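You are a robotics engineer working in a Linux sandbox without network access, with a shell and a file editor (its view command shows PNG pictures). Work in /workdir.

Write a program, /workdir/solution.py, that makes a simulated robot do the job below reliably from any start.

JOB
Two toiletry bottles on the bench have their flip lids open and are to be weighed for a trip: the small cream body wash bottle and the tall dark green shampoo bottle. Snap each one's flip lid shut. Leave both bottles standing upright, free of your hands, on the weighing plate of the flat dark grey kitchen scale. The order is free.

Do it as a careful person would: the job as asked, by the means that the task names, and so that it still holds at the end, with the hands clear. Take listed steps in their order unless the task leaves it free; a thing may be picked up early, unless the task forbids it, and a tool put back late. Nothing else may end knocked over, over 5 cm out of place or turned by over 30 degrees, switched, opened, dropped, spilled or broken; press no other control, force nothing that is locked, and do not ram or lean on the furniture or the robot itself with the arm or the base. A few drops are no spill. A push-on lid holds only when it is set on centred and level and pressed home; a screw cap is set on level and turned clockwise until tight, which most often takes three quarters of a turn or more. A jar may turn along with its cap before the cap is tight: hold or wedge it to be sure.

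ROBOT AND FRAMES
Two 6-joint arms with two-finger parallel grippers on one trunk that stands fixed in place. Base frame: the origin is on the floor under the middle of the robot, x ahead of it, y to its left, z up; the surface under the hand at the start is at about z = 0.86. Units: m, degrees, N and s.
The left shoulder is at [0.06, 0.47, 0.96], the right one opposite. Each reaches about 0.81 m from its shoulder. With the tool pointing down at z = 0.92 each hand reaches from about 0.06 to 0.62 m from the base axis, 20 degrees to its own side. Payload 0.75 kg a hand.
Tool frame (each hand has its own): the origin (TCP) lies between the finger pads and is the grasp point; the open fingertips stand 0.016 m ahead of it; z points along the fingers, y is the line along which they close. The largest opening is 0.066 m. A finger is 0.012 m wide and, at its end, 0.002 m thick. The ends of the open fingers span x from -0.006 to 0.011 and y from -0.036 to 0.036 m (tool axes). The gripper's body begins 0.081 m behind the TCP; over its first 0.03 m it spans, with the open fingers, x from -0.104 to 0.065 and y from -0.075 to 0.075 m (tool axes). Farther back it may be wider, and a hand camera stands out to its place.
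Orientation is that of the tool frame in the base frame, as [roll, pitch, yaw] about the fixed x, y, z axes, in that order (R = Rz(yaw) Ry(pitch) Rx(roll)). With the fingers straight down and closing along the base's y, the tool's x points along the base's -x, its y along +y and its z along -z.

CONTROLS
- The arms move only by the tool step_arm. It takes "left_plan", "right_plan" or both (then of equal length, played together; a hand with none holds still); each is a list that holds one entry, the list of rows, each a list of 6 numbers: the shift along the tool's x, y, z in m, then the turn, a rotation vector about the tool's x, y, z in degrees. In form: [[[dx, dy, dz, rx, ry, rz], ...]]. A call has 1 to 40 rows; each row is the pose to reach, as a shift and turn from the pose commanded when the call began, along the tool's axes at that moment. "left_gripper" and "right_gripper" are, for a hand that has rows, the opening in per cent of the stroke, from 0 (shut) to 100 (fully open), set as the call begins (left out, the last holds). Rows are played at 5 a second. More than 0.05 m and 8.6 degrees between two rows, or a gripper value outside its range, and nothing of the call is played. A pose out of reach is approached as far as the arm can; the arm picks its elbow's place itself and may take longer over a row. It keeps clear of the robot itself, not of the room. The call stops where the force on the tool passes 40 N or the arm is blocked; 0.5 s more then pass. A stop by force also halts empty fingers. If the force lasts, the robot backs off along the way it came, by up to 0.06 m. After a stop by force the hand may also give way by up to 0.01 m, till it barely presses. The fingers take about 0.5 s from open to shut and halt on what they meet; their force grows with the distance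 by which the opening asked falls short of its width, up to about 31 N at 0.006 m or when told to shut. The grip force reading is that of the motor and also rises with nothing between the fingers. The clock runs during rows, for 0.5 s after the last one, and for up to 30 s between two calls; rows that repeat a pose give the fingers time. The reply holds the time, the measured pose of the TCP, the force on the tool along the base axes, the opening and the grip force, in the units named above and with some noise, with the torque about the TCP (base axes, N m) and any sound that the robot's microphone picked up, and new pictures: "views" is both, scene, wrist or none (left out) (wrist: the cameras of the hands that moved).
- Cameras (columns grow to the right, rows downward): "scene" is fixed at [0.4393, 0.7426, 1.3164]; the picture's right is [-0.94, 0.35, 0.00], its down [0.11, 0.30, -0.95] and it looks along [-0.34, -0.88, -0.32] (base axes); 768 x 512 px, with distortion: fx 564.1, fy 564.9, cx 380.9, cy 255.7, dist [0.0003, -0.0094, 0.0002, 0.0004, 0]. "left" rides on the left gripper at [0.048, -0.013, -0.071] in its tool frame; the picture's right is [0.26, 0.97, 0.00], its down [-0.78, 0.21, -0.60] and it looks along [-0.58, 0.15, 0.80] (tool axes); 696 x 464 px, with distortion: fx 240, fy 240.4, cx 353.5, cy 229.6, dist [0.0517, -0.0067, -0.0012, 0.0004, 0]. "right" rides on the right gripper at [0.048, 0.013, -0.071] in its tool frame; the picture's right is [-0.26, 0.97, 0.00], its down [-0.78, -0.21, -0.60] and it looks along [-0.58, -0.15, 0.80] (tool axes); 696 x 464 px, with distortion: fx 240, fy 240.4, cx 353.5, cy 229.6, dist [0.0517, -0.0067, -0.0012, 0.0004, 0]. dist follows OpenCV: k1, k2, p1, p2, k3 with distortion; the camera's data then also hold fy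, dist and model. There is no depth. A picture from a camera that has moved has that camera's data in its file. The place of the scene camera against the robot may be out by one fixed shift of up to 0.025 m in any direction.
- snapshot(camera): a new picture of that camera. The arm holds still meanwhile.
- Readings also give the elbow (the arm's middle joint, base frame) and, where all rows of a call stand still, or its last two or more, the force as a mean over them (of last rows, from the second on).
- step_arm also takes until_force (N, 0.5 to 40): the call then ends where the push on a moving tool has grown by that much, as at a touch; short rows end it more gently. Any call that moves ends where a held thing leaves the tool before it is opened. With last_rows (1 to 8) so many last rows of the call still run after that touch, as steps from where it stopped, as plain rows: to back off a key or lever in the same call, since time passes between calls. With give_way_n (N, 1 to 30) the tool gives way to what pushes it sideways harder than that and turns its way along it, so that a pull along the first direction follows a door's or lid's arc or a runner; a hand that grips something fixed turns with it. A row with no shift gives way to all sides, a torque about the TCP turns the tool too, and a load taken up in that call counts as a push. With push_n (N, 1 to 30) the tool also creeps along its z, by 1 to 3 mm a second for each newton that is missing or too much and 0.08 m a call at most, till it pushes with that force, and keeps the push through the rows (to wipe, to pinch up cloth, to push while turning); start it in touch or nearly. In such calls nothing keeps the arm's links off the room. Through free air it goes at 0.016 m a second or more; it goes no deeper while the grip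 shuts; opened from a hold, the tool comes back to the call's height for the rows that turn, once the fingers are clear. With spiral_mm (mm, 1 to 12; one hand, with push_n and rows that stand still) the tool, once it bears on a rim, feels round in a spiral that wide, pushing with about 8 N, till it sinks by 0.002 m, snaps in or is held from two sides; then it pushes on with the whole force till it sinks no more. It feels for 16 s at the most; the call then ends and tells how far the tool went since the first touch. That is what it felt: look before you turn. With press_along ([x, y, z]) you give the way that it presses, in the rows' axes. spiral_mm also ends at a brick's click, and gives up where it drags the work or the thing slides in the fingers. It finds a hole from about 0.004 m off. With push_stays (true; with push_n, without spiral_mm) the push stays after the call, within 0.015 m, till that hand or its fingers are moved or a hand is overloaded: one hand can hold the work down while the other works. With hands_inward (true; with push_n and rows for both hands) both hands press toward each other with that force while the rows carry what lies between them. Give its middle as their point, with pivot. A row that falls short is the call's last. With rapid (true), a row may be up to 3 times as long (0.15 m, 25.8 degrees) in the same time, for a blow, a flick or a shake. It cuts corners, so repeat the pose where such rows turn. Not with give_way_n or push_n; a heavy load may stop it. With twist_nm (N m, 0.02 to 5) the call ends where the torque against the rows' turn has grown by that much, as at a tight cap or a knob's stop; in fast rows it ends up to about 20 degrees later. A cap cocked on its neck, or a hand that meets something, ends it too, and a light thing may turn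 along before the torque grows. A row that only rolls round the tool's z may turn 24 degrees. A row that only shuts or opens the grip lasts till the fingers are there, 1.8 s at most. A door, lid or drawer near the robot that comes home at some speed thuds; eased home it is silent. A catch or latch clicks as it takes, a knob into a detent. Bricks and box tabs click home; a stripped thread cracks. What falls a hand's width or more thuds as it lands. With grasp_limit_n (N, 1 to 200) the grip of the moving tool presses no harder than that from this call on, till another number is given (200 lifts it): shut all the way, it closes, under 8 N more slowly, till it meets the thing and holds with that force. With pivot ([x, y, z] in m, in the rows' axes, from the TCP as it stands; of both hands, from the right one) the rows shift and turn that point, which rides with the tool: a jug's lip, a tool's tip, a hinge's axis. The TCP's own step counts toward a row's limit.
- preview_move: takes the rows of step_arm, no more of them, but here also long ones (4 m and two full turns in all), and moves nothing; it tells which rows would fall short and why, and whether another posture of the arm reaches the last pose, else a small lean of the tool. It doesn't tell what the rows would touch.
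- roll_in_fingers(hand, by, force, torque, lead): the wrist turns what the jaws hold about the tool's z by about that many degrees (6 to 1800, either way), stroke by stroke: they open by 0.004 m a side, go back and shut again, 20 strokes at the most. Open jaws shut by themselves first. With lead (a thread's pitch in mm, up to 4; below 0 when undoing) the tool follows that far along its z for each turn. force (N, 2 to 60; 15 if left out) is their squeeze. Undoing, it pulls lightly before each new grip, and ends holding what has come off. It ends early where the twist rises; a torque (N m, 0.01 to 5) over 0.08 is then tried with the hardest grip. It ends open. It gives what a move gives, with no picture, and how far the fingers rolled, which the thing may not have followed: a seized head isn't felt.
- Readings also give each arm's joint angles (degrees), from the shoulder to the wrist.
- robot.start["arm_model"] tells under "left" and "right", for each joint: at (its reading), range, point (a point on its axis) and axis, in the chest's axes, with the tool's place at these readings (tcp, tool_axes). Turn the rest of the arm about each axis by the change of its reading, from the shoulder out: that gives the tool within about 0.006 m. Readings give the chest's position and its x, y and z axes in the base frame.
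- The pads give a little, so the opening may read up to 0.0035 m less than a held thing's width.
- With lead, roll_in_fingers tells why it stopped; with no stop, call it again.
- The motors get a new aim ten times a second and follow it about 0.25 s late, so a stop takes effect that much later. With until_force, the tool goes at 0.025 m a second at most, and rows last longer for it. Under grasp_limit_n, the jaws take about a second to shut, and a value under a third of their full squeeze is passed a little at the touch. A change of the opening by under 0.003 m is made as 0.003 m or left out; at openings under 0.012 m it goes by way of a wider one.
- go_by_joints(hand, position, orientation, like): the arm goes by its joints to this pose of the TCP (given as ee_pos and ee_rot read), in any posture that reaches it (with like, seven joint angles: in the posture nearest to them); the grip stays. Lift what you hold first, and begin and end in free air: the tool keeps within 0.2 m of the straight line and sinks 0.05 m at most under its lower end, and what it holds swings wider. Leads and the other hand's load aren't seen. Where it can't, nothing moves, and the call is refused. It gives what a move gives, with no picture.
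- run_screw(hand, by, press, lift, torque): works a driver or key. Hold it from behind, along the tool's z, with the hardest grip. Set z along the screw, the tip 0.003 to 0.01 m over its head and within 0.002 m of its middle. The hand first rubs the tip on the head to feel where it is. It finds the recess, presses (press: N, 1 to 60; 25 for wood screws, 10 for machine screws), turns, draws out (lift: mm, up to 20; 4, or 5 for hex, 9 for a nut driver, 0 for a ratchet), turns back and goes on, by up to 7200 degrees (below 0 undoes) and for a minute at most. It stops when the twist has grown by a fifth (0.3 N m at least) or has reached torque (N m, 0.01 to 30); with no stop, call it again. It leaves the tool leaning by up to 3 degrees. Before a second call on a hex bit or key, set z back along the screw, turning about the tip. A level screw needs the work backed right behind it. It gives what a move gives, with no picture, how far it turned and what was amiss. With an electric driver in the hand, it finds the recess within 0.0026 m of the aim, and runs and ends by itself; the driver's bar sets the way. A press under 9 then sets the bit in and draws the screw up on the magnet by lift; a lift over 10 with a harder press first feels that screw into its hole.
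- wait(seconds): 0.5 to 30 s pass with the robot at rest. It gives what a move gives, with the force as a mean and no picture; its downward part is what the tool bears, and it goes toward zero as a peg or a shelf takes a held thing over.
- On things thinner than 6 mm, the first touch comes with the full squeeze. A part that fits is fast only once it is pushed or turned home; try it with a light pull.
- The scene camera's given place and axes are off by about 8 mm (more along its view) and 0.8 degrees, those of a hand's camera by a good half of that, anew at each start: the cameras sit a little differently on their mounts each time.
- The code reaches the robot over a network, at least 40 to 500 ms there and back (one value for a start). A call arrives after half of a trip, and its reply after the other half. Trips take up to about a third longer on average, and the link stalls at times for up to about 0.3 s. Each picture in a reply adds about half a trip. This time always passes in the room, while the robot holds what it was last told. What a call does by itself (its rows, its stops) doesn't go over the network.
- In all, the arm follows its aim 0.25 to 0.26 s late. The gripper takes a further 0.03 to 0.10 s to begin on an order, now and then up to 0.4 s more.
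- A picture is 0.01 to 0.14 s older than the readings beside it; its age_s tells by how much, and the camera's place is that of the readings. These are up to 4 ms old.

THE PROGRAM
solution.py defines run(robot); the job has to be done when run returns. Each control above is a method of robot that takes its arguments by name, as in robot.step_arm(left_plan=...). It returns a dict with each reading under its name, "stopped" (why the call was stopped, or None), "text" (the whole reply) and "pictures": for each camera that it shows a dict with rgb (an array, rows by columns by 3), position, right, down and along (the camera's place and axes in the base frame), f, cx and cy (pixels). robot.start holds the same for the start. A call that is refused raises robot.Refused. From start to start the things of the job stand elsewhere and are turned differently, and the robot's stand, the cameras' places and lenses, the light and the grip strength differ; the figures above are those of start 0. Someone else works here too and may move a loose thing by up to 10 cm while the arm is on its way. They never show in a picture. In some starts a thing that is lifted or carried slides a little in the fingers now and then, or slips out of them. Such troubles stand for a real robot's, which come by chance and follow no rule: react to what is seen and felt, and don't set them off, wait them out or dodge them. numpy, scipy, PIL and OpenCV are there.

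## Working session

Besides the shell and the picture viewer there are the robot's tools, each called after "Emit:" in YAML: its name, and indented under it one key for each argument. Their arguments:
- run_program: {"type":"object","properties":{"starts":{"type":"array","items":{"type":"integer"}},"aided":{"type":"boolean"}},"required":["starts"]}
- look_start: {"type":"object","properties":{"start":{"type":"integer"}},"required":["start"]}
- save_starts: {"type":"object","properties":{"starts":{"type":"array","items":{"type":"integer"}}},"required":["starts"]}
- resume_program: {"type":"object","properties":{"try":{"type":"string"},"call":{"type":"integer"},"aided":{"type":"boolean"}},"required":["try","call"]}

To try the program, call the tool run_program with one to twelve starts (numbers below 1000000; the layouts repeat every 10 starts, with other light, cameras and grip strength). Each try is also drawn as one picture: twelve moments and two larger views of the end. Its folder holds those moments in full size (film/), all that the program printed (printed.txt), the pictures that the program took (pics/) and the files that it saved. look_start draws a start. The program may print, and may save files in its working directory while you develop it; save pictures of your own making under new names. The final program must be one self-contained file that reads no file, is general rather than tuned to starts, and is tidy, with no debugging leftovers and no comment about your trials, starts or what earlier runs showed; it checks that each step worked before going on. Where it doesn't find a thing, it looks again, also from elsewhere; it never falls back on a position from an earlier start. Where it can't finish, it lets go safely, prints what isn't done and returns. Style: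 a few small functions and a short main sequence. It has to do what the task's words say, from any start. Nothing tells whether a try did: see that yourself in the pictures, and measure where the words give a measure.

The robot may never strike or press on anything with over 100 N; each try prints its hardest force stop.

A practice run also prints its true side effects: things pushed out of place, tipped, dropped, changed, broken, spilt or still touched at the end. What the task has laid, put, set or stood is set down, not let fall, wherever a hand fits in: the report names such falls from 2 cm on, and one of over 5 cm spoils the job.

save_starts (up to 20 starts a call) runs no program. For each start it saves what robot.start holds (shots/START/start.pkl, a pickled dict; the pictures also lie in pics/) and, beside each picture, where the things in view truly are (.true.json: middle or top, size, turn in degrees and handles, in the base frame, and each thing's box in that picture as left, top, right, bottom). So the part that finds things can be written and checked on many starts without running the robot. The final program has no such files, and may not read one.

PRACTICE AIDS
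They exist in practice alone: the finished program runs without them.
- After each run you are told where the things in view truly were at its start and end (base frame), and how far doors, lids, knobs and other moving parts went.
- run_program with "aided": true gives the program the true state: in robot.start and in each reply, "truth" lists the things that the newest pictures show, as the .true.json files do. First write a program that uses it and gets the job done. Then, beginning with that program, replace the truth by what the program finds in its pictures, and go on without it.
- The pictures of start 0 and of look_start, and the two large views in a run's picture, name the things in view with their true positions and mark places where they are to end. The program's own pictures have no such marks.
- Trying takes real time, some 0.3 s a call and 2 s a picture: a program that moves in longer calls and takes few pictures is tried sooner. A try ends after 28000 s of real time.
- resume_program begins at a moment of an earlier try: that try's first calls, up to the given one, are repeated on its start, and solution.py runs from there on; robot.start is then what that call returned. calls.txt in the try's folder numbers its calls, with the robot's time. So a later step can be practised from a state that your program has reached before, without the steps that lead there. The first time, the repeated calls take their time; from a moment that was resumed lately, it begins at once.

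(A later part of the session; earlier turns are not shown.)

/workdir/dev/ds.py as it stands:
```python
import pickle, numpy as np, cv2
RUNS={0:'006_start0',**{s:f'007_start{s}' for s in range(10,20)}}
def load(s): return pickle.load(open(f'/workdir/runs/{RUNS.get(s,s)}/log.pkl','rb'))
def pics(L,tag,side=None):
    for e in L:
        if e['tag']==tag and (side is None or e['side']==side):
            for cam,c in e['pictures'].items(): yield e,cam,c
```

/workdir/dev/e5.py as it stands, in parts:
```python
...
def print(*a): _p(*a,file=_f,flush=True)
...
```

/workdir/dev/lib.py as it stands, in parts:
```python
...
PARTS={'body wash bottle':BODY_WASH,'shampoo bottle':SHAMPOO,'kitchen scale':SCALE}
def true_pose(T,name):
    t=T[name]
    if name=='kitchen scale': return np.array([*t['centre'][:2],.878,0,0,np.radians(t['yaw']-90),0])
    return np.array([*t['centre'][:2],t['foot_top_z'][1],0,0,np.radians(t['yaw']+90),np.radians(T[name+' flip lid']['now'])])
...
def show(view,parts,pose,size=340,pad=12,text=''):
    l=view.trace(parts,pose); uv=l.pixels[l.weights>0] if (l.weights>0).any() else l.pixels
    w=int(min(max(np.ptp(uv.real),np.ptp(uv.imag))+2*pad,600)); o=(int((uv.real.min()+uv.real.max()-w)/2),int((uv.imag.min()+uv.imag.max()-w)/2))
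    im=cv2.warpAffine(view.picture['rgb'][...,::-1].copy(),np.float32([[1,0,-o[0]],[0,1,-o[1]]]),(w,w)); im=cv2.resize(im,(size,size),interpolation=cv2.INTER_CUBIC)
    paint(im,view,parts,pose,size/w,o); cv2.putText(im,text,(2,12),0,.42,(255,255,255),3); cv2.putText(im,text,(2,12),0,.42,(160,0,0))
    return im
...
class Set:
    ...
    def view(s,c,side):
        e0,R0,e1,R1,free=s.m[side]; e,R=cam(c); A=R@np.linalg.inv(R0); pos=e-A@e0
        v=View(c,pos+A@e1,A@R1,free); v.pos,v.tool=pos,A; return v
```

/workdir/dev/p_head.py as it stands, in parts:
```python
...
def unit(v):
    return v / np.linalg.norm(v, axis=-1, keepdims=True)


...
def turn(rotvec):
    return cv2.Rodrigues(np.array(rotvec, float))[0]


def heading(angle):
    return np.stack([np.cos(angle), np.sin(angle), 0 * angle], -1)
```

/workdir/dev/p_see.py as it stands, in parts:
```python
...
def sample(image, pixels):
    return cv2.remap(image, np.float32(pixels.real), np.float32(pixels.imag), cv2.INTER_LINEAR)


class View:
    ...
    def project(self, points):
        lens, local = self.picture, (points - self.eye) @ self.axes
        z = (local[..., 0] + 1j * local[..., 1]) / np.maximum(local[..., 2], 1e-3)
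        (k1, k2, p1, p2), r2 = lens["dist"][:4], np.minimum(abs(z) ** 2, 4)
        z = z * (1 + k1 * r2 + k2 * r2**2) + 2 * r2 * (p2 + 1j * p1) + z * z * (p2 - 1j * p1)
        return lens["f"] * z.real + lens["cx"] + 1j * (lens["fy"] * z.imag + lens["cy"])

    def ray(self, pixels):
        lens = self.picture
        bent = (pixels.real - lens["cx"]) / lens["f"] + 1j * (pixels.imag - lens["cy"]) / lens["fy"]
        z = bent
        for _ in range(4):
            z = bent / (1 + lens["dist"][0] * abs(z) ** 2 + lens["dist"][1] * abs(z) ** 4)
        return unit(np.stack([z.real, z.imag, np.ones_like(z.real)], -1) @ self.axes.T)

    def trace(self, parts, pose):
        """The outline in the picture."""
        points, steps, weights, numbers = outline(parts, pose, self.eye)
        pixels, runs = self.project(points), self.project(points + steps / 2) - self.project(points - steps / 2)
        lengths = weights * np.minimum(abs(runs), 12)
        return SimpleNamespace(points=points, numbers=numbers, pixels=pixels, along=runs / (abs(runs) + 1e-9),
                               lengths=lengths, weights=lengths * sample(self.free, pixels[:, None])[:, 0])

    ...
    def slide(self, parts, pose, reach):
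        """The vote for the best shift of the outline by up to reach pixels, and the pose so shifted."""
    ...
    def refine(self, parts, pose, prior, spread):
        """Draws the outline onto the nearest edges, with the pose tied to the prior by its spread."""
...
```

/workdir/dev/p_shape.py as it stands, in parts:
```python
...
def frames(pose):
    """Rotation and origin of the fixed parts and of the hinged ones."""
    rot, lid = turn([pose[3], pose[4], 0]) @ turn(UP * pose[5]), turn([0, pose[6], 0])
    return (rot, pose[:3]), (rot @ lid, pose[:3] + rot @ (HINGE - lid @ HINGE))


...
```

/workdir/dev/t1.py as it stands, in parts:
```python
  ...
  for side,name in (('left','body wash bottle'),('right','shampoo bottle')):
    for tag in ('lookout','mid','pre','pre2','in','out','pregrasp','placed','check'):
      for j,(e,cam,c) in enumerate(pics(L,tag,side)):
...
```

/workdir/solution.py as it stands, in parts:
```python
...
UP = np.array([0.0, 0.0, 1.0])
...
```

```bash
cd /workdir/dev; cat > t9.py <<'E'
from lib import *
SP=np.array([.03,.03,.02,.1,.1,.3,.05]); out=[]
for s in RUNS:
  S=Set(s)
  for k,e in enumerate(S.L):
    side=e['side']
    if side not in e['pictures'] or e['tag'] in ('pinched','pressed','lifted','carried'): continue
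    v=S.view(e['pictures'][side],side)
    for name,M in PARTS.items():
      if name not in e['truth'] or e['truth'][name]['tilt']>0: continue
      p0=true_pose(e['truth'],name); l=v.trace(M,p0)
      if l.weights.sum()<.55*l.lengths.sum() or np.linalg.norm(p0[:3]-v.eye)>.55: continue
      fits=[]
      for z in (.93,1,1.07):
        q=p0.copy(); q[:3]=v.eye+(q[:3]-v.eye)*z; f=v.refine(M,v.slide(M,q,40)[1],p0,SP); fits.append(v.refine(M,f.pose,p0,SP))
      f=max(fits,key=lambda f:f.match); out.append(dict(s=s,k=k,side=side,tag=e['tag'],name=name,pose=f.pose,true=p0,match=f.match,pm=f.part_match,shown=f.shown,pos=v.pos,tool=v.tool,eye=v.eye))
pickle.dump(out,open('fits.pkl','wb'))
for name in PARTS: print(name,len([1 for o in out if o['name']==name]),np.percentile([o['match'] for o in out if o['name']==name],[0,2,5,10,25,50]).round(2))
E
time python t9.py; python - <<'E'
import pickle
st=pickle.load(open('/workdir/shots/0/start.pkl','rb')); print(st['arm_model']['left'])
E
head -5 ../runs/007_start10/calls.txt
```

```text
body wash bottle 221 [0.13 0.16 0.2  0.22 0.39 0.54]
shampoo bottle 156 [0.12 0.17 0.45 0.5  0.57 0.61]
kitchen scale 154 [0.24 0.29 0.33 0.39 0.5  0.63]
{'at': [48.82, -2.35, 0.0, 66.0, 0.03, 116.88, 48.7], 'range': [[-175.0, 175.0], [-104.0, 70.0], [0.0, 0.0], [2.0, 178.0], [-175.0, 175.0], [-105.0, 126.0], [-175.0, 175.0]], 'point': [[0.06, 0.47, -0.048], [0.06, 0.47, 0.0], [0.06, 0.47, 0.0], [0.0911, 0.4345, 0.3022], [0.2091, 0.2996, 0.391], [0.2681, 0.2322, 0.4354], [0.2674, 0.2329, 0.3306]], 'axis': [[0.0, 0.0, -1.0], [0.7527, 0.6584, 0.0], [0.0, 0.0, 0.0], [0.7527, 0.6584, 0.0], [-0.59, 0.6744, -0.4439], [0.7528, 0.6582, -0.0005], [0.0064, -0.0066, 1.0]], 'slides': [False, False, False, False, False, False, False], 'tcp': [0.2668, 0.2335, 0.2356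], 'tool_axes': [[-1.0, 0.0015, 0.0057], [0.0016, 1.0, 0.0066], [-0.0056, 0.0066, -1.0]]}
1 2.2 s step_arm
2 2.3 s snapshot
3 6.3 s step_arm
4 6.4 s snapshot
5 8.3 s step_arm
real	0m39.037s
user	0m38.798s
sys	0m0.428s
```

```bash
cd /workdir/dev; cat > t10.py <<'E'
from lib import *
F=[o for o in pickle.load(open('fits.pkl','rb')) if o['match']>.45]
U,FO,H=0.3058,0.2632,0.1998
import pickle
st=pickle.load(open('/workdir/shots/0/start.pkl','rb')); P=np.array(st['arm_model']['left']['point']); U=np.linalg.norm(P[3]-P[1]); FO=np.linalg.norm(P[5]-P[3]); H=np.linalg.norm(st['arm_model']['left']['tcp']-P[5]); print(U,FO,H)
def joints(side,pos,A):
    sh=np.array([.06,.47 if side=='left' else -.47,.96]); W=pos-H*A[:,2]; w=W-sh; sp=np.linalg.norm(w); base=np.arctan2(w[1],w[0]); ac=np.cross(UP,heading(base))
    rise=np.arccos(np.clip((sp*sp+U*U-FO*FO)/(2*sp*U),-1,1)); el=sh+U*turn(ac*(-np.arcsin(w[2]/sp)-rise))@heading(base); f=unit(W-el)
    return [(sh,UP),(sh,ac),(el,ac),(W,f),(W,unit(np.cross(f,A[:,2]))),(W,A[:,2])],W,el,sh
def rows(o,mode):
    J,W,el,sh=joints(o['side'],o['pos'],o['tool']); p=o['true'][:3]
    if mode=='tool': J=[(W,o['tool'][:,i]) for i in range(3)]
    cols=[np.r_[np.cross(a,p-q),a] for q,a in J]
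    if mode=='grav':
        for i in (1,2,4):
            q,a=J[i]; com=W+.08*o['tool'][:,2]; cols.append(cols[i]*(np.cross(com-q,-UP)@a)/ (.4,.3,.06)[(1,2,4).index(i)])
    if mode!='joint': cols+= [np.r_[e*.2,0,0,0] for e in np.eye(3)]
    return -np.array(cols).T
for mode in ('joint','tool','grav'):
  R=[];X=[]
  for s in RUNS:
    for side in ('left','right'):
      O=[o for o in F if o['s']==s and o['side']==side]; w=np.array([1/.002]*3+[1/.015]*2+[1/.04])
      A=np.concatenate([rows(o,mode)*w[:,None] for o in O]); b=np.concatenate([(o['pose']-o['true'])[:6]*w for o in O]); k=np.ones(len(b))
      for it in range(5):
        x=np.linalg.solve(A.T*k@A+np.eye(A.shape[1])/.05**2,A.T*k@b); r=b-A@x; k=1/(1+(r/2)**2)
      r=r.reshape(-1,6)/w; R+=[(o['tag'],o['name'],q) for o,q in zip(O,r)]; X.append(x)
      if mode!='tool': print(mode,s,side,len(O),np.degrees(x).round(1),(np.median(abs(r),0)*1.5*([1000]*3+[57.3]*3)).round(1))
  for tag in ('lookout','mid','pre','pre2','in','out','scale','pregrasp','placed','check'):
    r=np.array([q for t,n,q in R if t==tag]); print(mode,tag,len(r),(np.median(r,0)*([1000]*3+[57.3]*3)).round(1),(np.median(abs(r),0)*1.5*([1000]*3+[57.3]*3)).round(1))
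E
python t10.py
```

```text
0.3058632047174031 0.2999942166109207 0.1998084582794232
joint 0 left 16 [-0.6 -0.4  0.4  1.2 -0.5  2.7] [1.4 1.8 1.8 0.5 0.6 1.5]
joint 0 right 17 [ 0.3 -1.6  1.6  2.4 -1.7  4.2] [2.9 1.4 3.  1.  0.5 2.1]
joint 10 left 20 [-0.5 -0.3  0.4  1.3 -0.6  2.6] [1.1 1.7 3.7 0.5 0.6 1.2]
joint 10 right 19 [-0.2 -1.1  1.2  3.1 -1.8  3.4] [1.5 2.4 2.  0.6 0.5 1. ]
joint 11 left 20 [-0.7  0.6 -0.5  2.1  1.   1.9] [2.  2.2 4.  0.3 0.4 0.8]
joint 11 right 18 [-0.7 -0.8  1.   1.8  0.2 -1.1] [2.  2.6 2.  0.4 0.5 1.9]
joint 12 left 25 [ 2.  -0.2 -0.1 -4.   0.9 -1. ] [1.6 2.1 2.3 0.3 0.4 0.5]
joint 12 right 19 [-1.2  0.2 -0.7  1.6  2.  -1.7] [2.4 1.3 2.3 0.6 0.6 1.2]
joint 13 left 24 [ 1.  -1.2  1.  -3.2 -0.9 -1.1] [2.7 2.7 3.6 0.4 0.6 0.9]
joint 13 right 20 [ 0.1  1.8 -2.2 -2.6  3.4 -4. ] [2.  4.5 2.4 0.9 0.7 2. ]
joint 14 left 17 [ 2.5  0.2 -0.4 -4.1  2.5  0.4] [5.2 1.2 4.2 0.6 0.2 0.6]
joint 14 right 24 [-0.7  0.5 -0.6  1.1  1.6 -0.8] [2.  2.3 2.6 0.5 0.6 0.8]
joint 15 left 21 [-0.8 -1.4  1.5  0.9 -2.7 -0.3] [1.9 2.3 1.7 0.6 0.4 1. ]
joint 15 right 19 [ 0.9  0.3 -0.4 -3.2  1.4 -4.8] [2.3 3.2 3.5 0.7 0.5 1.3]
joint 16 left 13 [-0.6 -0.8  0.9  1.1 -1.4 -1.5] [1.6 0.5 2.2 0.3 0.5 0.7]
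joint 16 right 17 [-0.5 -0.7  0.7  1.6 -0.4 -1.8] [1.8 1.8 1.9 0.2 0.5 1.8]
joint 17 left 22 [ 1.  -0.1 -0.5 -1.7  1.4 -2.2] [1.8 1.8 3.7 0.6 0.3 0.4]
joint 17 right 16 [ 0.1  0.9 -1.3 -0.3  2.  -5.7] [1.9 2.1 2.4 0.4 0.5 1.7]
joint 18 left 19 [ 0.8 -0.2 -0.1 -0.8  1.8 -1.8] [2.9 2.8 2.4 0.3 0.5 0.9]
joint 18 right 20 [ 0.8  0.1 -0.4 -1.8  0.5 -1. ] [2.  1.  1.9 0.7 0.5 2.1]
joint 19 left 21 [ 0.2 -0.4  0.3 -0.4  0.1  0.9] [1.9 2.1 3.3 0.3 0.6 0.8]
joint 19 right 18 [-1.2 -2.1  2.   4.8 -2.2 -3.1] [2.6 2.5 2.8 0.4 0.8 2.7]
joint lookout 44 [ 0.  -1.1 -0.9 -0.1  0.  -0.1] [2.2 2.2 3.3 0.4 0.4 1.6]
joint mid 77 [-0.7 -0.3 -0.6  0.  -0.  -0.2] [2.  2.2 3.  0.7 0.6 1.1]
joint pre 35 [-0.  -0.2  0.5  0.2 -0.  -0.3] [2.  2.1 1.7 0.5 0.3 1. ]
joint pre2 31 [ 0.  -0.1  0.4  0.1 -0.  -0.2] [1.6 1.7 1.5 0.2 0.5 0.8]
joint in 25 [ 0.8  0.1  0.4  0.   0.  -0.1] [1.6 1.  1.3 0.2 0.3 0.6]
joint out 33 [-0.3 -0.1  1.4  0.  -0.1 -0.5] [1.3 2.4 2.4 0.4 0.4 1. ]
joint scale 60 [ 1.4  0.6 -2.1 -0.1  0.4 -0.4] [3.2 2.  4.  0.4 0.7 0.7]
joint pregrasp 35 [-0.3  0.4  0.3  0.1 -0.1  0.1] [1.6 2.3 2.5 0.4 0.5 2.8]
joint placed 22 [-0.7  0.7  1.5 -0.1 -0.1  0.9] [1.5 1.7 2.2 0.6 0.4 1.7]
joint check 41 [ 0.6  0.4 -1.2 -0.   0.4 -0.2] [3.1 2.5 4.8 0.6 0.8 0.7]
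tool lookout 44 [ 0.9 -0.9  0.5 -0.  -0.1  0.3] [4.1 3.6 3.7 0.6 0.9 2.4]
tool mid 77 [ 0.1 -1.2 -0.6 -0.1  0.1 -0.3] [2.5 4.3 4.1 1.1 1.1 1.1]
tool pre 35 [-0.6  0.9 -0.   0.5  0.1 -0.2] [2.  2.8 3.2 1.  1.3 1.3]
tool pre2 31 [-0.6  0.6  1.   0.5 -0.  -0.4] [2.6 2.4 3.4 0.9 1.  1.5]
tool in 25 [-0.4  0.2  0.1  0.1  0.  -0.9] [2.5 2.9 1.8 0.9 0.7 1.7]
tool out 33 [-1.2  0.4  1.7  0.1 -0.2 -0.7] [3.4 3.5 3.3 1.  1.  1.9]
tool scale 60 [ 0.6  0.6 -2.   0.2  0.1 -0.5] [3.5 3.8 5.2 1.  1.1 1.1]
tool pregrasp 35 [-0.6  0.   0.4 -0.1 -0.1  0.5] [3.3 5.1 2.5 1.2 1.  3.2]
tool placed 22 [-1.8  0.9  0.4 -0.2 -0.1  0.5] [4.5 2.9 2.2 1.1 0.7 1.7]
tool check 41 [ 0.8  0.5 -1.5  0.2  0.6 -0.1] [4.  2.9 5.9 1.4 1.4 1.5]
grav 0 left 16 [-0.2  1.1  0.7  1.1 -0.8  2.9 -1.4 -0.7  0.3 -1.   0.3  0.3] [1.2 1.6 1.9 0.5 0.7 1.3]
grav 0 right 17 [-0.9 -0.1 -0.6  2.8 -1.6  3.3  0.   0.4  0.2 -3.4 -0.4  0.3] [1.2 0.9 1.9 0.8 0.6 2.4]
grav 10 left 20 [-0.4  0.1  0.3  1.3 -0.6  2.8 -0.1 -0.1 -0.1 -0.5  0.1 -0.1] [1.2 1.8 3.1 0.5 0.6 1.1]
grav 10 right 19 [-1.   1.4 -0.5  3.3 -1.9  3.1 -1.   0.5 -0.3 -2.6 -1.   1.3] [2.  1.6 1.7 0.6 0.6 1.4]
grav 11 left 20 [-0.6  1.3 -0.9  2.1  0.7  1.9 -0.6  0.3  0.5 -0.3  0.   0.6] [1.9 2.3 3.7 0.3 0.5 0.7]
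grav 11 right 18 [-0.3  1.6 -2.1  1.7  0.2 -1.4 -0.8  1.3  0.3 -0.5 -2.3  0.7] [0.5 2.5 0.9 0.6 0.5 1.1]
grav 12 left 25 [ 1.2 -0.1  0.7 -4.   0.7 -1.6 -0.8 -0.  -0.3  1.7  1.1  0.3] [1.  2.4 2.3 0.5 0.5 0.9]
grav 12 right 19 [-0.4  0.4 -1.6  1.6  2.2 -1.3 -0.5  0.8  0.6  1.9 -0.4 -0.6] [1.8 1.  1.9 0.5 0.3 1.4]
grav 13 left 24 [ 0.2  0.  -0.8 -3.1 -0.7 -1.6 -0.2  0.5  0.  -0.9  2.3 -0.3] [1.3 1.7 2.9 0.3 0.4 1.2]
grav 13 right 20 [ 0.9  1.  -0.  -2.8  2.5 -3.7 -0.3 -0.5  0.8  2.6 -0.1  0.6] [1.4 2.7 2.3 0.6 0.6 1.5]
grav 14 left 17 [ 1.2 -0.8 -0.8 -4.   3.2 -0.3  0.1  1.  -1.1  3.   0.8 -0.1] [1.  1.1 3.  0.4 0.2 1. ]
grav 14 right 24 [-1.   1.3 -1.8  1.2  1.9 -0.9 -1.   1.3 -1.  -0.4  0.4  0.4] [1.7 2.1 2.7 0.5 0.8 0.8]
grav 15 left 21 [-0.2  1.7 -0.8  1.2 -2.1 -0.2 -1.4  0.1 -0.2 -3.2  0.2  0.1] [1.1 2.3 2.  0.4 0.4 0.7]
grav 15 right 19 [ 1.4 -0.4  0.3 -3.3  1.1 -4.6  0.3 -0.3  0.6  1.1 -0.4 -0. ] [1.5 3.6 4.  0.6 0.4 0.9]
grav 16 left 13 [-0.8 -0.9 -0.   1.1 -1.5 -1.5  0.2  0.9 -0.   0.   0.5  0.2] [2.1 0.8 2.5 0.3 0.5 0.6]
grav 16 right 17 [-0.4  0.6 -0.9  1.6 -0.5 -1.5 -0.6  1.5 -0.4 -0.5 -0.6  1.6] [1.2 1.4 1.5 0.2 0.4 1.6]
grav 17 left 22 [ 0.4 -0.6 -0.3 -1.7  1.3 -2.6  0.2  0.2  0.2  1.2  0.9 -0.1] [1.1 1.5 3.1 0.5 0.4 0.8]
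grav 17 right 16 [-0.3  1.6 -0.6 -0.3  1.1 -5.6 -0.  -0.  -0.3 -1.5 -0.   2.8] [1.5 1.3 1.7 0.5 0.5 1.5]
grav 18 left 19 [-0.1 -1.3  1.9 -0.9  1.3 -2.2  0.4 -0.7  0.1  3.   1.   0.6] [1.  2.7 2.2 0.3 0.3 0.9]
grav 18 right 20 [ 0.2  0.4 -1.6 -1.8  0.7 -0.9 -0.3  1.4 -0.4 -0.5  1.4  0.7] [2.2 0.8 2.3 0.6 0.4 1.7]
grav 19 left 21 [-0.5  0.2 -1.3 -0.3  0.   0.5 -0.3  1.1  0.1  0.5  2.1  0. ] [0.8 2.1 2.9 0.4 0.5 1.4]
grav 19 right 18 [-1.6  1.4 -3.3  4.6 -1.5 -3.  -1.2  2.1 -0.3 -3.5 -1.   0.1] [1.7 1.8 1.5 0.3 0.7 1.9]
grav lookout 44 [ 0.2 -0.3  0.  -0.1  0.1 -0.3] [1.5 1.8 2.1 0.5 0.4 1.5]
grav mid 77 [-0.3 -0.2 -0.1  0.   0.  -0.3] [1.5 2.1 2.9 0.6 0.6 1. ]
grav pre 35 [ 0.2  0.1  0.2  0.1  0.1 -0.5] [0.8 1.3 1.9 0.3 0.3 1. ]
grav pre2 31 [ 0.1  0.1  0.3 -0.   0.1 -0.4] [0.7 1.4 1.6 0.3 0.3 0.8]
grav in 25 [ 0.4  0.2  0.4 -0.1  0.1 -0.3] [0.8 1.2 0.9 0.3 0.2 0.6]
grav out 33 [-0.1  0.   1.1  0.1 -0.  -0.5] [0.9 2.1 2.1 0.4 0.3 1.5]
grav scale 60 [ 0.5  0.4 -1.9 -0.1  0.3 -0.7] [2.1 1.7 3.8 0.4 0.7 1. ]
grav pregrasp 35 [-0.2  0.1 -0.1  0.1 -0.1 -0.1] [1.1 2.4 1.8 0.4 0.4 2.2]
grav placed 22 [-1.   0.8  1.5 -0.2 -0.   0.3] [1.6 1.9 2.3 0.4 0.4 1.3]
grav check 41 [ 0.2  0.4 -1.2 -0.2  0.2 -0.3] [2.  2.8 4.9 0.6 0.8 1.1]
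```

```bash
cd /workdir/dev
cat > t11.py <<'E'
from lib import *
ZZ={'body wash bottle':.987,'shampoo bottle':1.057,'kitchen scale':.878}
SP=np.array([.03,.03,.02,.07,.07,.3,.1])
def search(v,name):
    M=PARTS[name]; px=(np.arange(16,696,32)[:,None]+1j*np.arange(16,300,32)).ravel(); r=v.ray(px); sp=v.eye+r*((ZZ[name]-v.eye[2])/r[:,2])[:,None]
    keep=(r[:,2]<0)&(sp[:,0]>.15)&(sp[:,0]<.7)&(abs(sp[:,1]-v.eye[1])<.42)&(v.free[np.int32(px.imag),np.int32(px.real)]>0)
    yaws=np.radians(np.arange(0,360,6 if M is SCALE else 30)); 
    G=[max((v.slide(M,np.r_[s,0,0,y,0 if M is SCALE else 1.92],18) for y in yaws[i::2]),key=lambda g:g[0]) for s in sp[keep] for i in (0,1)]
    G.sort(key=lambda g:-g[0]); F=[]
    for vote,p in G[:20]:
        pr=np.r_[p[:2],ZZ[name],p[3:]]; f=v.refine(M,p,pr,SP); f=v.refine(M,f.pose,pr,SP); f.vote=vote; F.append(f)
    return F,keep.sum()
ims=[]
for s in list(RUNS)[int(sys.argv[1])::2]:
  S=Set(s)
  for side,names in (('left',('body wash bottle','kitchen scale')),('right',('shampoo bottle','kitchen scale'))):
    for j,(e,_,c) in enumerate(pics(S.L,'lookout',side)):
      v=S.view(c,side)
      for name in names:
        if name=='kitchen scale' and j: continue
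        t=time.time(); F,n=search(v,name); p0=true_pose(next(e['truth'] for e in S.L if name in e['truth']),name); l=v.trace(PARTS[name],p0)
        good=[f for f in F if np.linalg.norm((f.pose-p0)[:2])<.04]; bad=[f for f in F if np.linalg.norm((f.pose-p0)[:2])>=.04]
        g=max(good,key=lambda f:f.match,default=None); b=max(bad,key=lambda f:f.match,default=None)
        print(s,side[0],j,name[:4],f'vis {l.weights.sum()/l.lengths.sum():.2f}',g and f'good {g.match:.2f} vote {g.vote:.2f} #{F.index(g)} dyaw {np.degrees(np.angle(np.exp(1j*(g.pose-p0)[5]))):.0f}',b and f'| bad {b.match:.2f} vote {b.vote:.2f} sh {b.shown:.2f}',f'{time.time()-t:.1f}s',flush=True)
E
export OMP_NUM_THREADS=1 OPENBLAS_NUM_THREADS=1; python t11.py 0 > a.txt & python t11.py 1 > b.txt; wait; cat a.txt b.txt | sort -k4,4 -k1,1n
```

```text
Traceback (most recent call last):
  File "/workdir/dev/t11.py", line 24, in <module>
    print(s,side[0],j,name[:4],f'vis {l.weights.sum()/l.lengths.sum():.2f}',g and f'good {g.match:.2f} vote {g.vote:.2f} #{F.index(g)} dyaw {np.degrees(np.angle(np.exp(1j*(g.pose-p0)[5]))):.0f}',b and f'| bad {b.match:.2f} vote {b.vote:.2f} sh {b.shown:.2f}',f'{time.time()-t:.1f}s',flush=True)
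                                                                                                                           ~~~~~~~^^^
ValueError: The truth value of an array with more than one element is ambiguous. Use a.any() or a.all()
Traceback (most recent call last):
  File "/workdir/dev/t11.py", line 24, in <module>
    print(s,side[0],j,name[:4],f'vis {l.weights.sum()/l.lengths.sum():.2f}',g and f'good {g.match:.2f} vote {g.vote:.2f} #{F.index(g)} dyaw {np.degrees(np.angle(np.exp(1j*(g.pose-p0)[5]))):.0f}',b and f'| bad {b.match:.2f} vote {b.vote:.2f} sh {b.shown:.2f}',f'{time.time()-t:.1f}s',flush=True)
                                                                                                                           ~~~~~~~^^^
ValueError: The truth value of an array with more than one element is ambiguous. Use a.any() or a.all()
```

```bash
cd /workdir/dev; sed -i 's/f.vote=vote;/f.vote=vote; f.i=len(F);/; s/{F.index(g)}/{g.i}/' t11.py; export OMP_NUM_THREADS=1 OPENBLAS_NUM_THREADS=1; python t11.py 0 > a.txt & python t11.py 1 > b.txt; wait; cat a.txt b.txt | sort -k4,4 -k1,1n
```

```text
0 l 0 body vis 1.00 good 0.60 vote 0.24 #3 dyaw 1 | bad 0.36 vote 0.15 sh 0.86 1.3s
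0 l 1 body vis 0.00 None | bad 0.41 vote 0.10 sh 1.00 1.1s
10 l 0 body vis 1.00 good 0.62 vote 0.24 #2 dyaw 1 | bad 0.39 vote 0.12 sh 1.00 1.3s
10 l 1 body vis 0.00 None | bad 0.40 vote 0.11 sh 1.00 1.1s
11 l 0 body vis 1.00 good 0.54 vote 0.24 #0 dyaw -0 | bad 0.29 vote 0.11 sh 1.00 1.4s
11 l 1 body vis 0.48 None | bad 0.40 vote 0.12 sh 1.00 1.1s
12 l 0 body vis 1.00 good 0.53 vote 0.22 #1 dyaw -0 | bad 0.34 vote 0.11 sh 0.90 1.3s
12 l 1 body vis 0.80 good 0.61 vote 0.25 #0 dyaw -1 | bad 0.36 vote 0.13 sh 1.00 1.1s
13 l 0 body vis 1.00 good 0.55 vote 0.26 #2 dyaw -0 | bad 0.33 vote 0.15 sh 1.00 1.3s
13 l 1 body vis 0.92 good 0.56 vote 0.26 #0 dyaw -1 | bad 0.32 vote 0.11 sh 1.00 1.1s
14 l 0 body vis 1.00 good 0.55 vote 0.15 #8 dyaw 1 | bad 0.40 vote 0.19 sh 1.00 1.4s
14 l 1 body vis 0.07 None | bad 0.41 vote 0.19 sh 1.00 1.1s
15 l 0 body vis 1.00 good 0.41 vote 0.25 #0 dyaw 1 | bad 0.41 vote 0.12 sh 1.00 1.3s
15 l 1 body vis 1.00 good 0.48 vote 0.26 #0 dyaw -0 | bad 0.39 vote 0.12 sh 1.00 1.1s
16 l 0 body vis 1.00 good 0.41 vote 0.21 #3 dyaw -0 | bad 0.32 vote 0.23 sh 1.00 1.3s
16 l 1 body vis 1.00 good 0.40 vote 0.20 #0 dyaw 1 | bad 0.32 vote 0.17 sh 1.00 1.1s
17 l 0 body vis 1.00 good 0.42 vote 0.21 #1 dyaw -1 | bad 0.37 vote 0.13 sh 1.00 1.3s
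17 l 1 body vis 1.00 good 0.46 vote 0.14 #2 dyaw -4 | bad 0.34 vote 0.11 sh 1.00 1.1s
18 l 0 body vis 0.47 good 0.19 vote 0.10 #11 dyaw -179 | bad 0.31 vote 0.18 sh 1.00 1.3s
18 l 1 body vis 1.00 good 0.51 vote 0.30 #0 dyaw -1 | bad 0.31 vote 0.15 sh 1.00 1.1s
19 l 0 body vis 1.00 good 0.42 vote 0.20 #2 dyaw -30 | bad 0.38 vote 0.10 sh 1.00 1.3s
19 l 1 body vis 1.00 good 0.38 vote 0.22 #0 dyaw 3 | bad 0.29 vote 0.12 sh 1.00 1.1s
0 l 0 kitc vis 0.76 good 0.75 vote 0.14 #18 dyaw 2 | bad 0.63 vote 0.23 sh 0.65 2.3s
0 r 0 kitc vis 0.76 good 0.57 vote 0.12 #13 dyaw 1 | bad 0.41 vote 0.14 sh 0.79 2.3s
10 l 0 kitc vis 0.77 good 0.70 vote 0.21 #1 dyaw 2 | bad 0.61 vote 0.16 sh 0.74 2.3s
10 r 0 kitc vis 0.78 good 0.57 vote 0.21 #0 dyaw 1 | bad 0.37 vote 0.12 sh 0.98 2.3s
11 l 0 kitc vis 1.00 good 0.75 vote 0.29 #0 dyaw 1 | bad 0.47 vote 0.20 sh 1.00 2.3s
11 r 0 kitc vis 0.81 good 0.55 vote 0.11 #19 dyaw -1 | bad 0.41 vote 0.12 sh 0.66 2.2s
12 l 0 kitc vis 1.00 good 0.70 vote 0.29 #0 dyaw -1 | bad 0.45 vote 0.13 sh 1.00 2.3s
12 r 0 kitc vis 1.00 good 0.60 vote 0.22 #1 dyaw -2 | bad 0.44 vote 0.13 sh 0.97 2.3s
13 l 0 kitc vis 1.00 good 0.66 vote 0.31 #0 dyaw -0 | bad 0.66 vote 0.13 sh 0.47 2.3s
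13 r 0 kitc vis 0.96 None | bad 0.52 vote 0.13 sh 0.56 2.3s
14 l 0 kitc vis 0.76 good 0.70 vote 0.31 #0 dyaw 0 | bad 0.61 vote 0.22 sh 0.65 2.3s
14 r 0 kitc vis 0.80 good 0.69 vote 0.23 #2 dyaw -1 | bad 0.57 vote 0.14 sh 0.75 2.3s
15 l 0 kitc vis 0.94 good 0.73 vote 0.18 #2 dyaw -1 | bad 0.64 vote 0.18 sh 0.60 2.3s
15 r 0 kitc vis 1.00 good 0.71 vote 0.21 #1 dyaw -3 | bad 0.54 vote 0.19 sh 0.74 2.3s
16 l 0 kitc vis 0.80 good 0.66 vote 0.15 #11 dyaw -2 | bad 0.50 vote 0.22 sh 1.00 2.4s
16 r 0 kitc vis 0.42 None | bad 0.47 vote 0.19 sh 1.00 2.3s
17 l 0 kitc vis 0.92 good 0.66 vote 0.13 #11 dyaw -3 | bad 0.45 vote 0.15 sh 0.69 2.2s
17 r 0 kitc vis 0.80 good 0.49 vote 0.13 #12 dyaw -10 | bad 0.54 vote 0.13 sh 0.42 2.2s
18 l 0 kitc vis 0.72 good 0.61 vote 0.12 #8 dyaw -1 | bad 0.50 vote 0.27 sh 1.00 2.2s
18 r 0 kitc vis 0.65 good 0.69 vote 0.25 #0 dyaw -0 | bad 0.48 vote 0.12 sh 0.52 2.3s
19 l 0 kitc vis 0.85 good 0.67 vote 0.21 #0 dyaw -1 | bad 0.39 vote 0.15 sh 1.00 2.2s
19 r 0 kitc vis 0.57 None | bad 0.38 vote 0.15 sh 0.98 2.3s
0 r 0 sham vis 0.94 good 0.57 vote 0.20 #0 dyaw 6 | bad 0.27 vote 0.10 sh 1.00 1.5s
0 r 1 sham vis 0.49 good 0.56 vote 0.09 #6 dyaw 3 | bad 0.17 vote 0.08 sh 0.79 1.3s
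10 r 0 sham vis 1.00 good 0.49 vote 0.14 #3 dyaw 5 | bad 0.22 vote 0.08 sh 1.00 1.6s
10 r 1 sham vis 0.59 good 0.55 vote 0.10 #7 dyaw 2 | bad 0.18 vote 0.10 sh 1.00 1.4s
11 r 0 sham vis 0.82 None | bad 0.26 vote 0.08 sh 0.82 1.5s
11 r 1 sham vis 0.74 good 0.37 vote 0.15 #1 dyaw 176 | bad 0.29 vote 0.09 sh 0.56 1.3s
12 r 0 sham vis 1.00 good 0.56 vote 0.13 #6 dyaw 1 | bad 0.18 vote 0.09 sh 0.80 1.6s
12 r 1 sham vis 0.66 good 0.56 vote 0.15 #1 dyaw 0 | bad 0.21 vote 0.08 sh 0.96 1.4s
13 r 0 sham vis 0.36 None | bad 0.28 vote 0.10 sh 0.79 1.5s
13 r 1 sham vis 0.90 good 0.50 vote 0.10 #6 dyaw -2 | bad 0.27 vote 0.09 sh 1.00 1.4s
14 r 0 sham vis 1.00 good 0.59 vote 0.25 #0 dyaw 2 | bad 0.23 vote 0.11 sh 1.00 1.6s
14 r 1 sham vis 0.78 good 0.60 vote 0.24 #0 dyaw -0 | bad 0.27 vote 0.14 sh 1.00 1.4s
15 r 0 sham vis 1.00 good 0.57 vote 0.17 #0 dyaw -3 | bad 0.24 vote 0.12 sh 0.81 1.6s
15 r 1 sham vis 0.49 good 0.43 vote 0.11 #2 dyaw -59 | bad 0.25 vote 0.08 sh 0.73 1.4s
16 r 0 sham vis 1.00 good 0.60 vote 0.25 #2 dyaw 3 | bad 0.37 vote 0.16 sh 1.00 1.6s
16 r 1 sham vis 1.00 good 0.61 vote 0.27 #2 dyaw -0 | bad 0.51 vote 0.31 sh 1.00 1.4s
17 r 0 sham vis 0.17 None | bad 0.25 vote 0.08 sh 1.00 1.5s
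17 r 1 sham vis 0.91 good 0.59 vote 0.11 #4 dyaw 172 | bad 0.25 vote 0.08 sh 0.64 1.4s
18 r 0 sham vis 1.00 good 0.50 vote 0.22 #1 dyaw 2 | bad 0.29 vote 0.14 sh 1.00 1.5s
18 r 1 sham vis 1.00 good 0.52 vote 0.17 #2 dyaw 2 | bad 0.26 vote 0.10 sh 0.94 1.4s
19 r 0 sham vis 1.00 good 0.21 vote 0.11 #9 dyaw -174 | bad 0.55 vote 0.20 sh 1.00 1.5s
19 r 1 sham vis 1.00 good 0.22 vote 0.10 #18 dyaw 7 | bad 0.60 vote 0.34 sh 1.00 1.3s
```

```bash
cd /workdir/dev; python - <<'E'
t=open('t11.py').read(); t=t[:t.index('ims=[]')]+'''ims=[]
for s,side,j,name in [(15,'left',0,0),(16,'left',0,0),(17,'left',0,0),(19,'left',1,0),(0,'left',1,0),(14,'left',0,0),(11,'right',0,1),(19,'right',0,1),(17,'right',1,1),(13,'right',0,2),(0,'left',0,2),(15,'left',0,2)]:
  name=list(PARTS)[name]; S=Set(s); e,_,c=list(pics(S.L,'lookout',side))[j]; v=S.view(c,side)
  F,n=search(v,name); p0=true_pose(next(e['truth'] for e in S.L if name in e['truth']),name)
  good=[f for f in F if np.linalg.norm((f.pose-p0)[:2])<.04]; bad=[f for f in F if np.linalg.norm((f.pose-p0)[:2])>=.04]
  for G in (good,bad):
    g=max(G,key=lambda f:f.match,default=None)
    ims.append(show(v,PARTS[name],g.pose if g else p0,230,pad=25,text=f'{s} {g.match:.2f} '+' '.join(f'{x:.1f}' for x in g.part_match) if g else 'truth'))
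cv2.imwrite('w.png',mosaic(ims,6))
'''
open('t12.py','w').write(t)
E
python t12.py
```

```text
(no output)
```

View /workdir/dev/w.png

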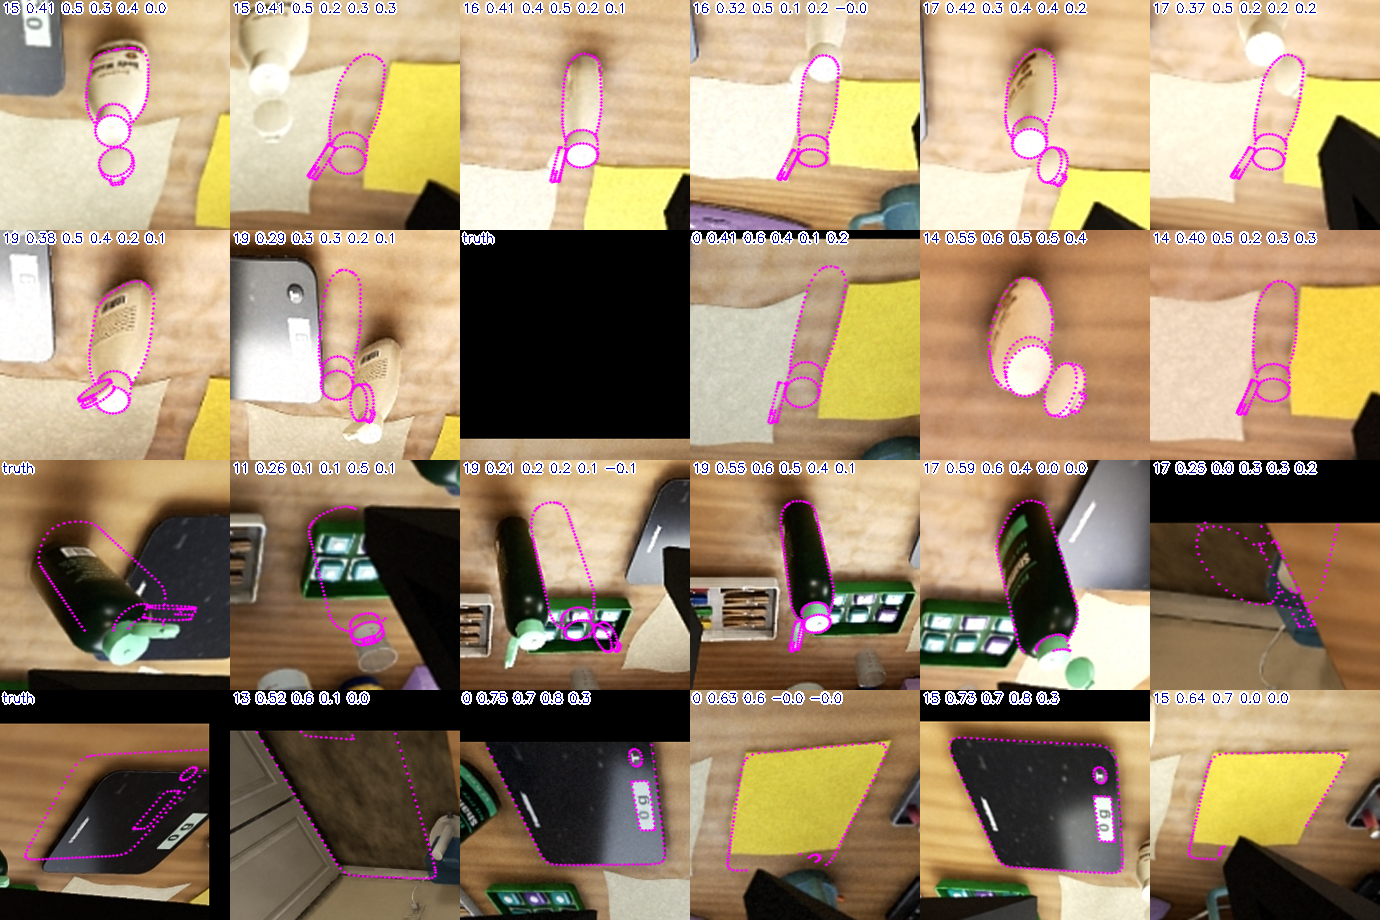

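```bash
cd /workdir/dev; cat > t13.py <<'E'
from lib import *
F=[o for o in pickle.load(open('fits.pkl','rb')) if o['match']>.42]; D={n:[] for n in PARTS}; Wd=[]
for s in RUNS:
  S=Set(s)
  for o in F:
    if o['s']!=s: continue
    c=S.L[o['k']]['pictures'][o['side']]; v=S.view(c,o['side']); p=o['pose']; R,t=frames(p)[0]; ref=np.median(c['rgb'][:150].reshape(-1,3),0)
    col=lambda P: np.median(sample(c['rgb'],v.project(np.array(P)@R.T+t)[:,None])[:,0],0)
    if o['name']=='kitchen scale': D[o['name']].append(np.r_[col([(x,y,0) for x in (-.07,0,.05) for y in (-.05,0,.05)]),col([(.0866+x,y,0) for x in (-.008,.008) for y in (-.025,0,.025)]),ref])
    else: D[o['name']].append(np.r_[col([(0,0,z) for z in (-.045,-.06,-.07,-.08,-.09)]),col([(x,y,0) for x in (-.007,.007) for y in (-.007,.007)]),ref])
    if o['name']=='body wash bottle' and o['tag']=='lookout':
        Wd+= [np.r_[col([(x,y,-.127)]),ref] for x,y in ((.06,.06),(-.06,.06),(.06,-.06),(-.06,-.06))]
P=lambda x:np.percentile(x,[0,2,10,50,90,98,100]).round(2)
for n,d in D.items():
  d=np.array(d); print(n,len(d))
  for k,w in ((0,'body'),(3,'top')):
    print(' ',w,'r/ref',P(d[:,k]/d[:,6]),'b/ref',P(d[:,k+2]/d[:,8]),'\n      b/r',P(d[:,k+2]/(d[:,k]+1)),'g-r',P(d[:,k+1]-d[:,k]),'r-b',P(d[:,k]-d[:,k+2]),'r',P(d[:,k]))
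d=np.array(Wd); print('wood b/r',P(d[:,2]/(d[:,0]+1)),'b/ref',P(d[:,2]/d[:,5]))
E
python t13.py
```

```text
body wash bottle 159
  body r/ref [0.   0.   0.94 1.19 1.52 2.58 3.42] b/ref [0.   0.   1.09 1.68 2.46 2.8  3.05] 
      b/r [0.   0.   0.6  0.78 0.88 0.95 0.98] g-r [-41.   -35.68 -27.2  -12.    -3.     0.84   3.  ] r-b [ 0.    0.   20.   41.   66.   80.68 94.  ] r [  0.    0.  166.4 208.  251.2 255.  255. ]
  top r/ref [0.51 0.89 1.09 1.29 1.79 3.05 3.32] b/ref [0.71 1.05 1.5  2.26 3.25 3.76 4.29] 
      b/r [0.58 0.62 0.73 0.96 1.   1.01 1.12] g-r [-38.5  -28.02 -16.1   -2.5    1.5    6.26  54.  ] r-b [-27.    -3.92  -0.5    9.5   47.8   60.94  79.  ] r [ 74.5 143.  180.2 244.  255.  255.  255. ]
shampoo bottle 149
  body r/ref [0.   0.01 0.02 0.06 0.15 0.33 0.68] b/ref [0.   0.   0.03 0.09 0.24 0.48 0.88] 
      b/r [0.   0.   0.42 0.75 1.08 1.5  1.75] g-r [-1.   0.   1.   6.  14.2 20.  29. ] r-b [-12.   -10.    -2.     1.     5.    11.04  14.  ] r [ 0.    0.96  3.    8.   23.   40.2  66.  ]
  top r/ref [0.28 0.59 0.85 1.35 2.22 3.   3.93] b/ref [0.62 1.05 1.69 2.58 3.71 4.7  5.63] 
      b/r [0.99 1.   1.01 1.13 1.24 1.3  1.36] g-r [-0.5   0.5   7.4  46.5  65.2  70.02 73.  ] r-b [-68.5  -54.52 -40.   -22.5   -2.4    0.     2.  ] r [ 47.5   77.46 126.7  193.   244.8  254.5  254.5 ]
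kitchen scale 132
  body r/ref [0.05 0.14 0.17 0.23 0.89 1.15 1.3 ] b/ref [0.04 0.21 0.29 0.39 1.72 2.18 2.33] 
      b/r [0.5  0.6  0.77 1.   1.16 1.27 1.46] g-r [-18.   -9.   -4.9   0.    6.9  15.   33. ] r-b [-38.   -31.52 -13.9    0.     7.    24.32  44.  ] r [  7.    18.62  24.    37.   159.3  229.52 254.  ]
  top r/ref [0.23 0.61 1.11 1.36 2.09 2.87 4.1 ] b/ref [0.33 0.77 1.86 2.46 3.49 3.97 4.14] 
      b/r [0.53 0.93 0.97 1.   1.05 1.1  1.2 ] g-r [-16.5   -3.69  -0.5    8.25  15.    28.19  46.  ] r-b [-40.   -22.46 -11.95  -0.5    5.5   14.19  36.5 ] r [ 23.    69.11 180.55 228.   254.45 255.   255.  ]
wood b/r [0.   0.   0.   0.61 0.75 0.91 0.95] b/ref [0.   0.   0.   1.36 1.71 2.63 3.22]
```

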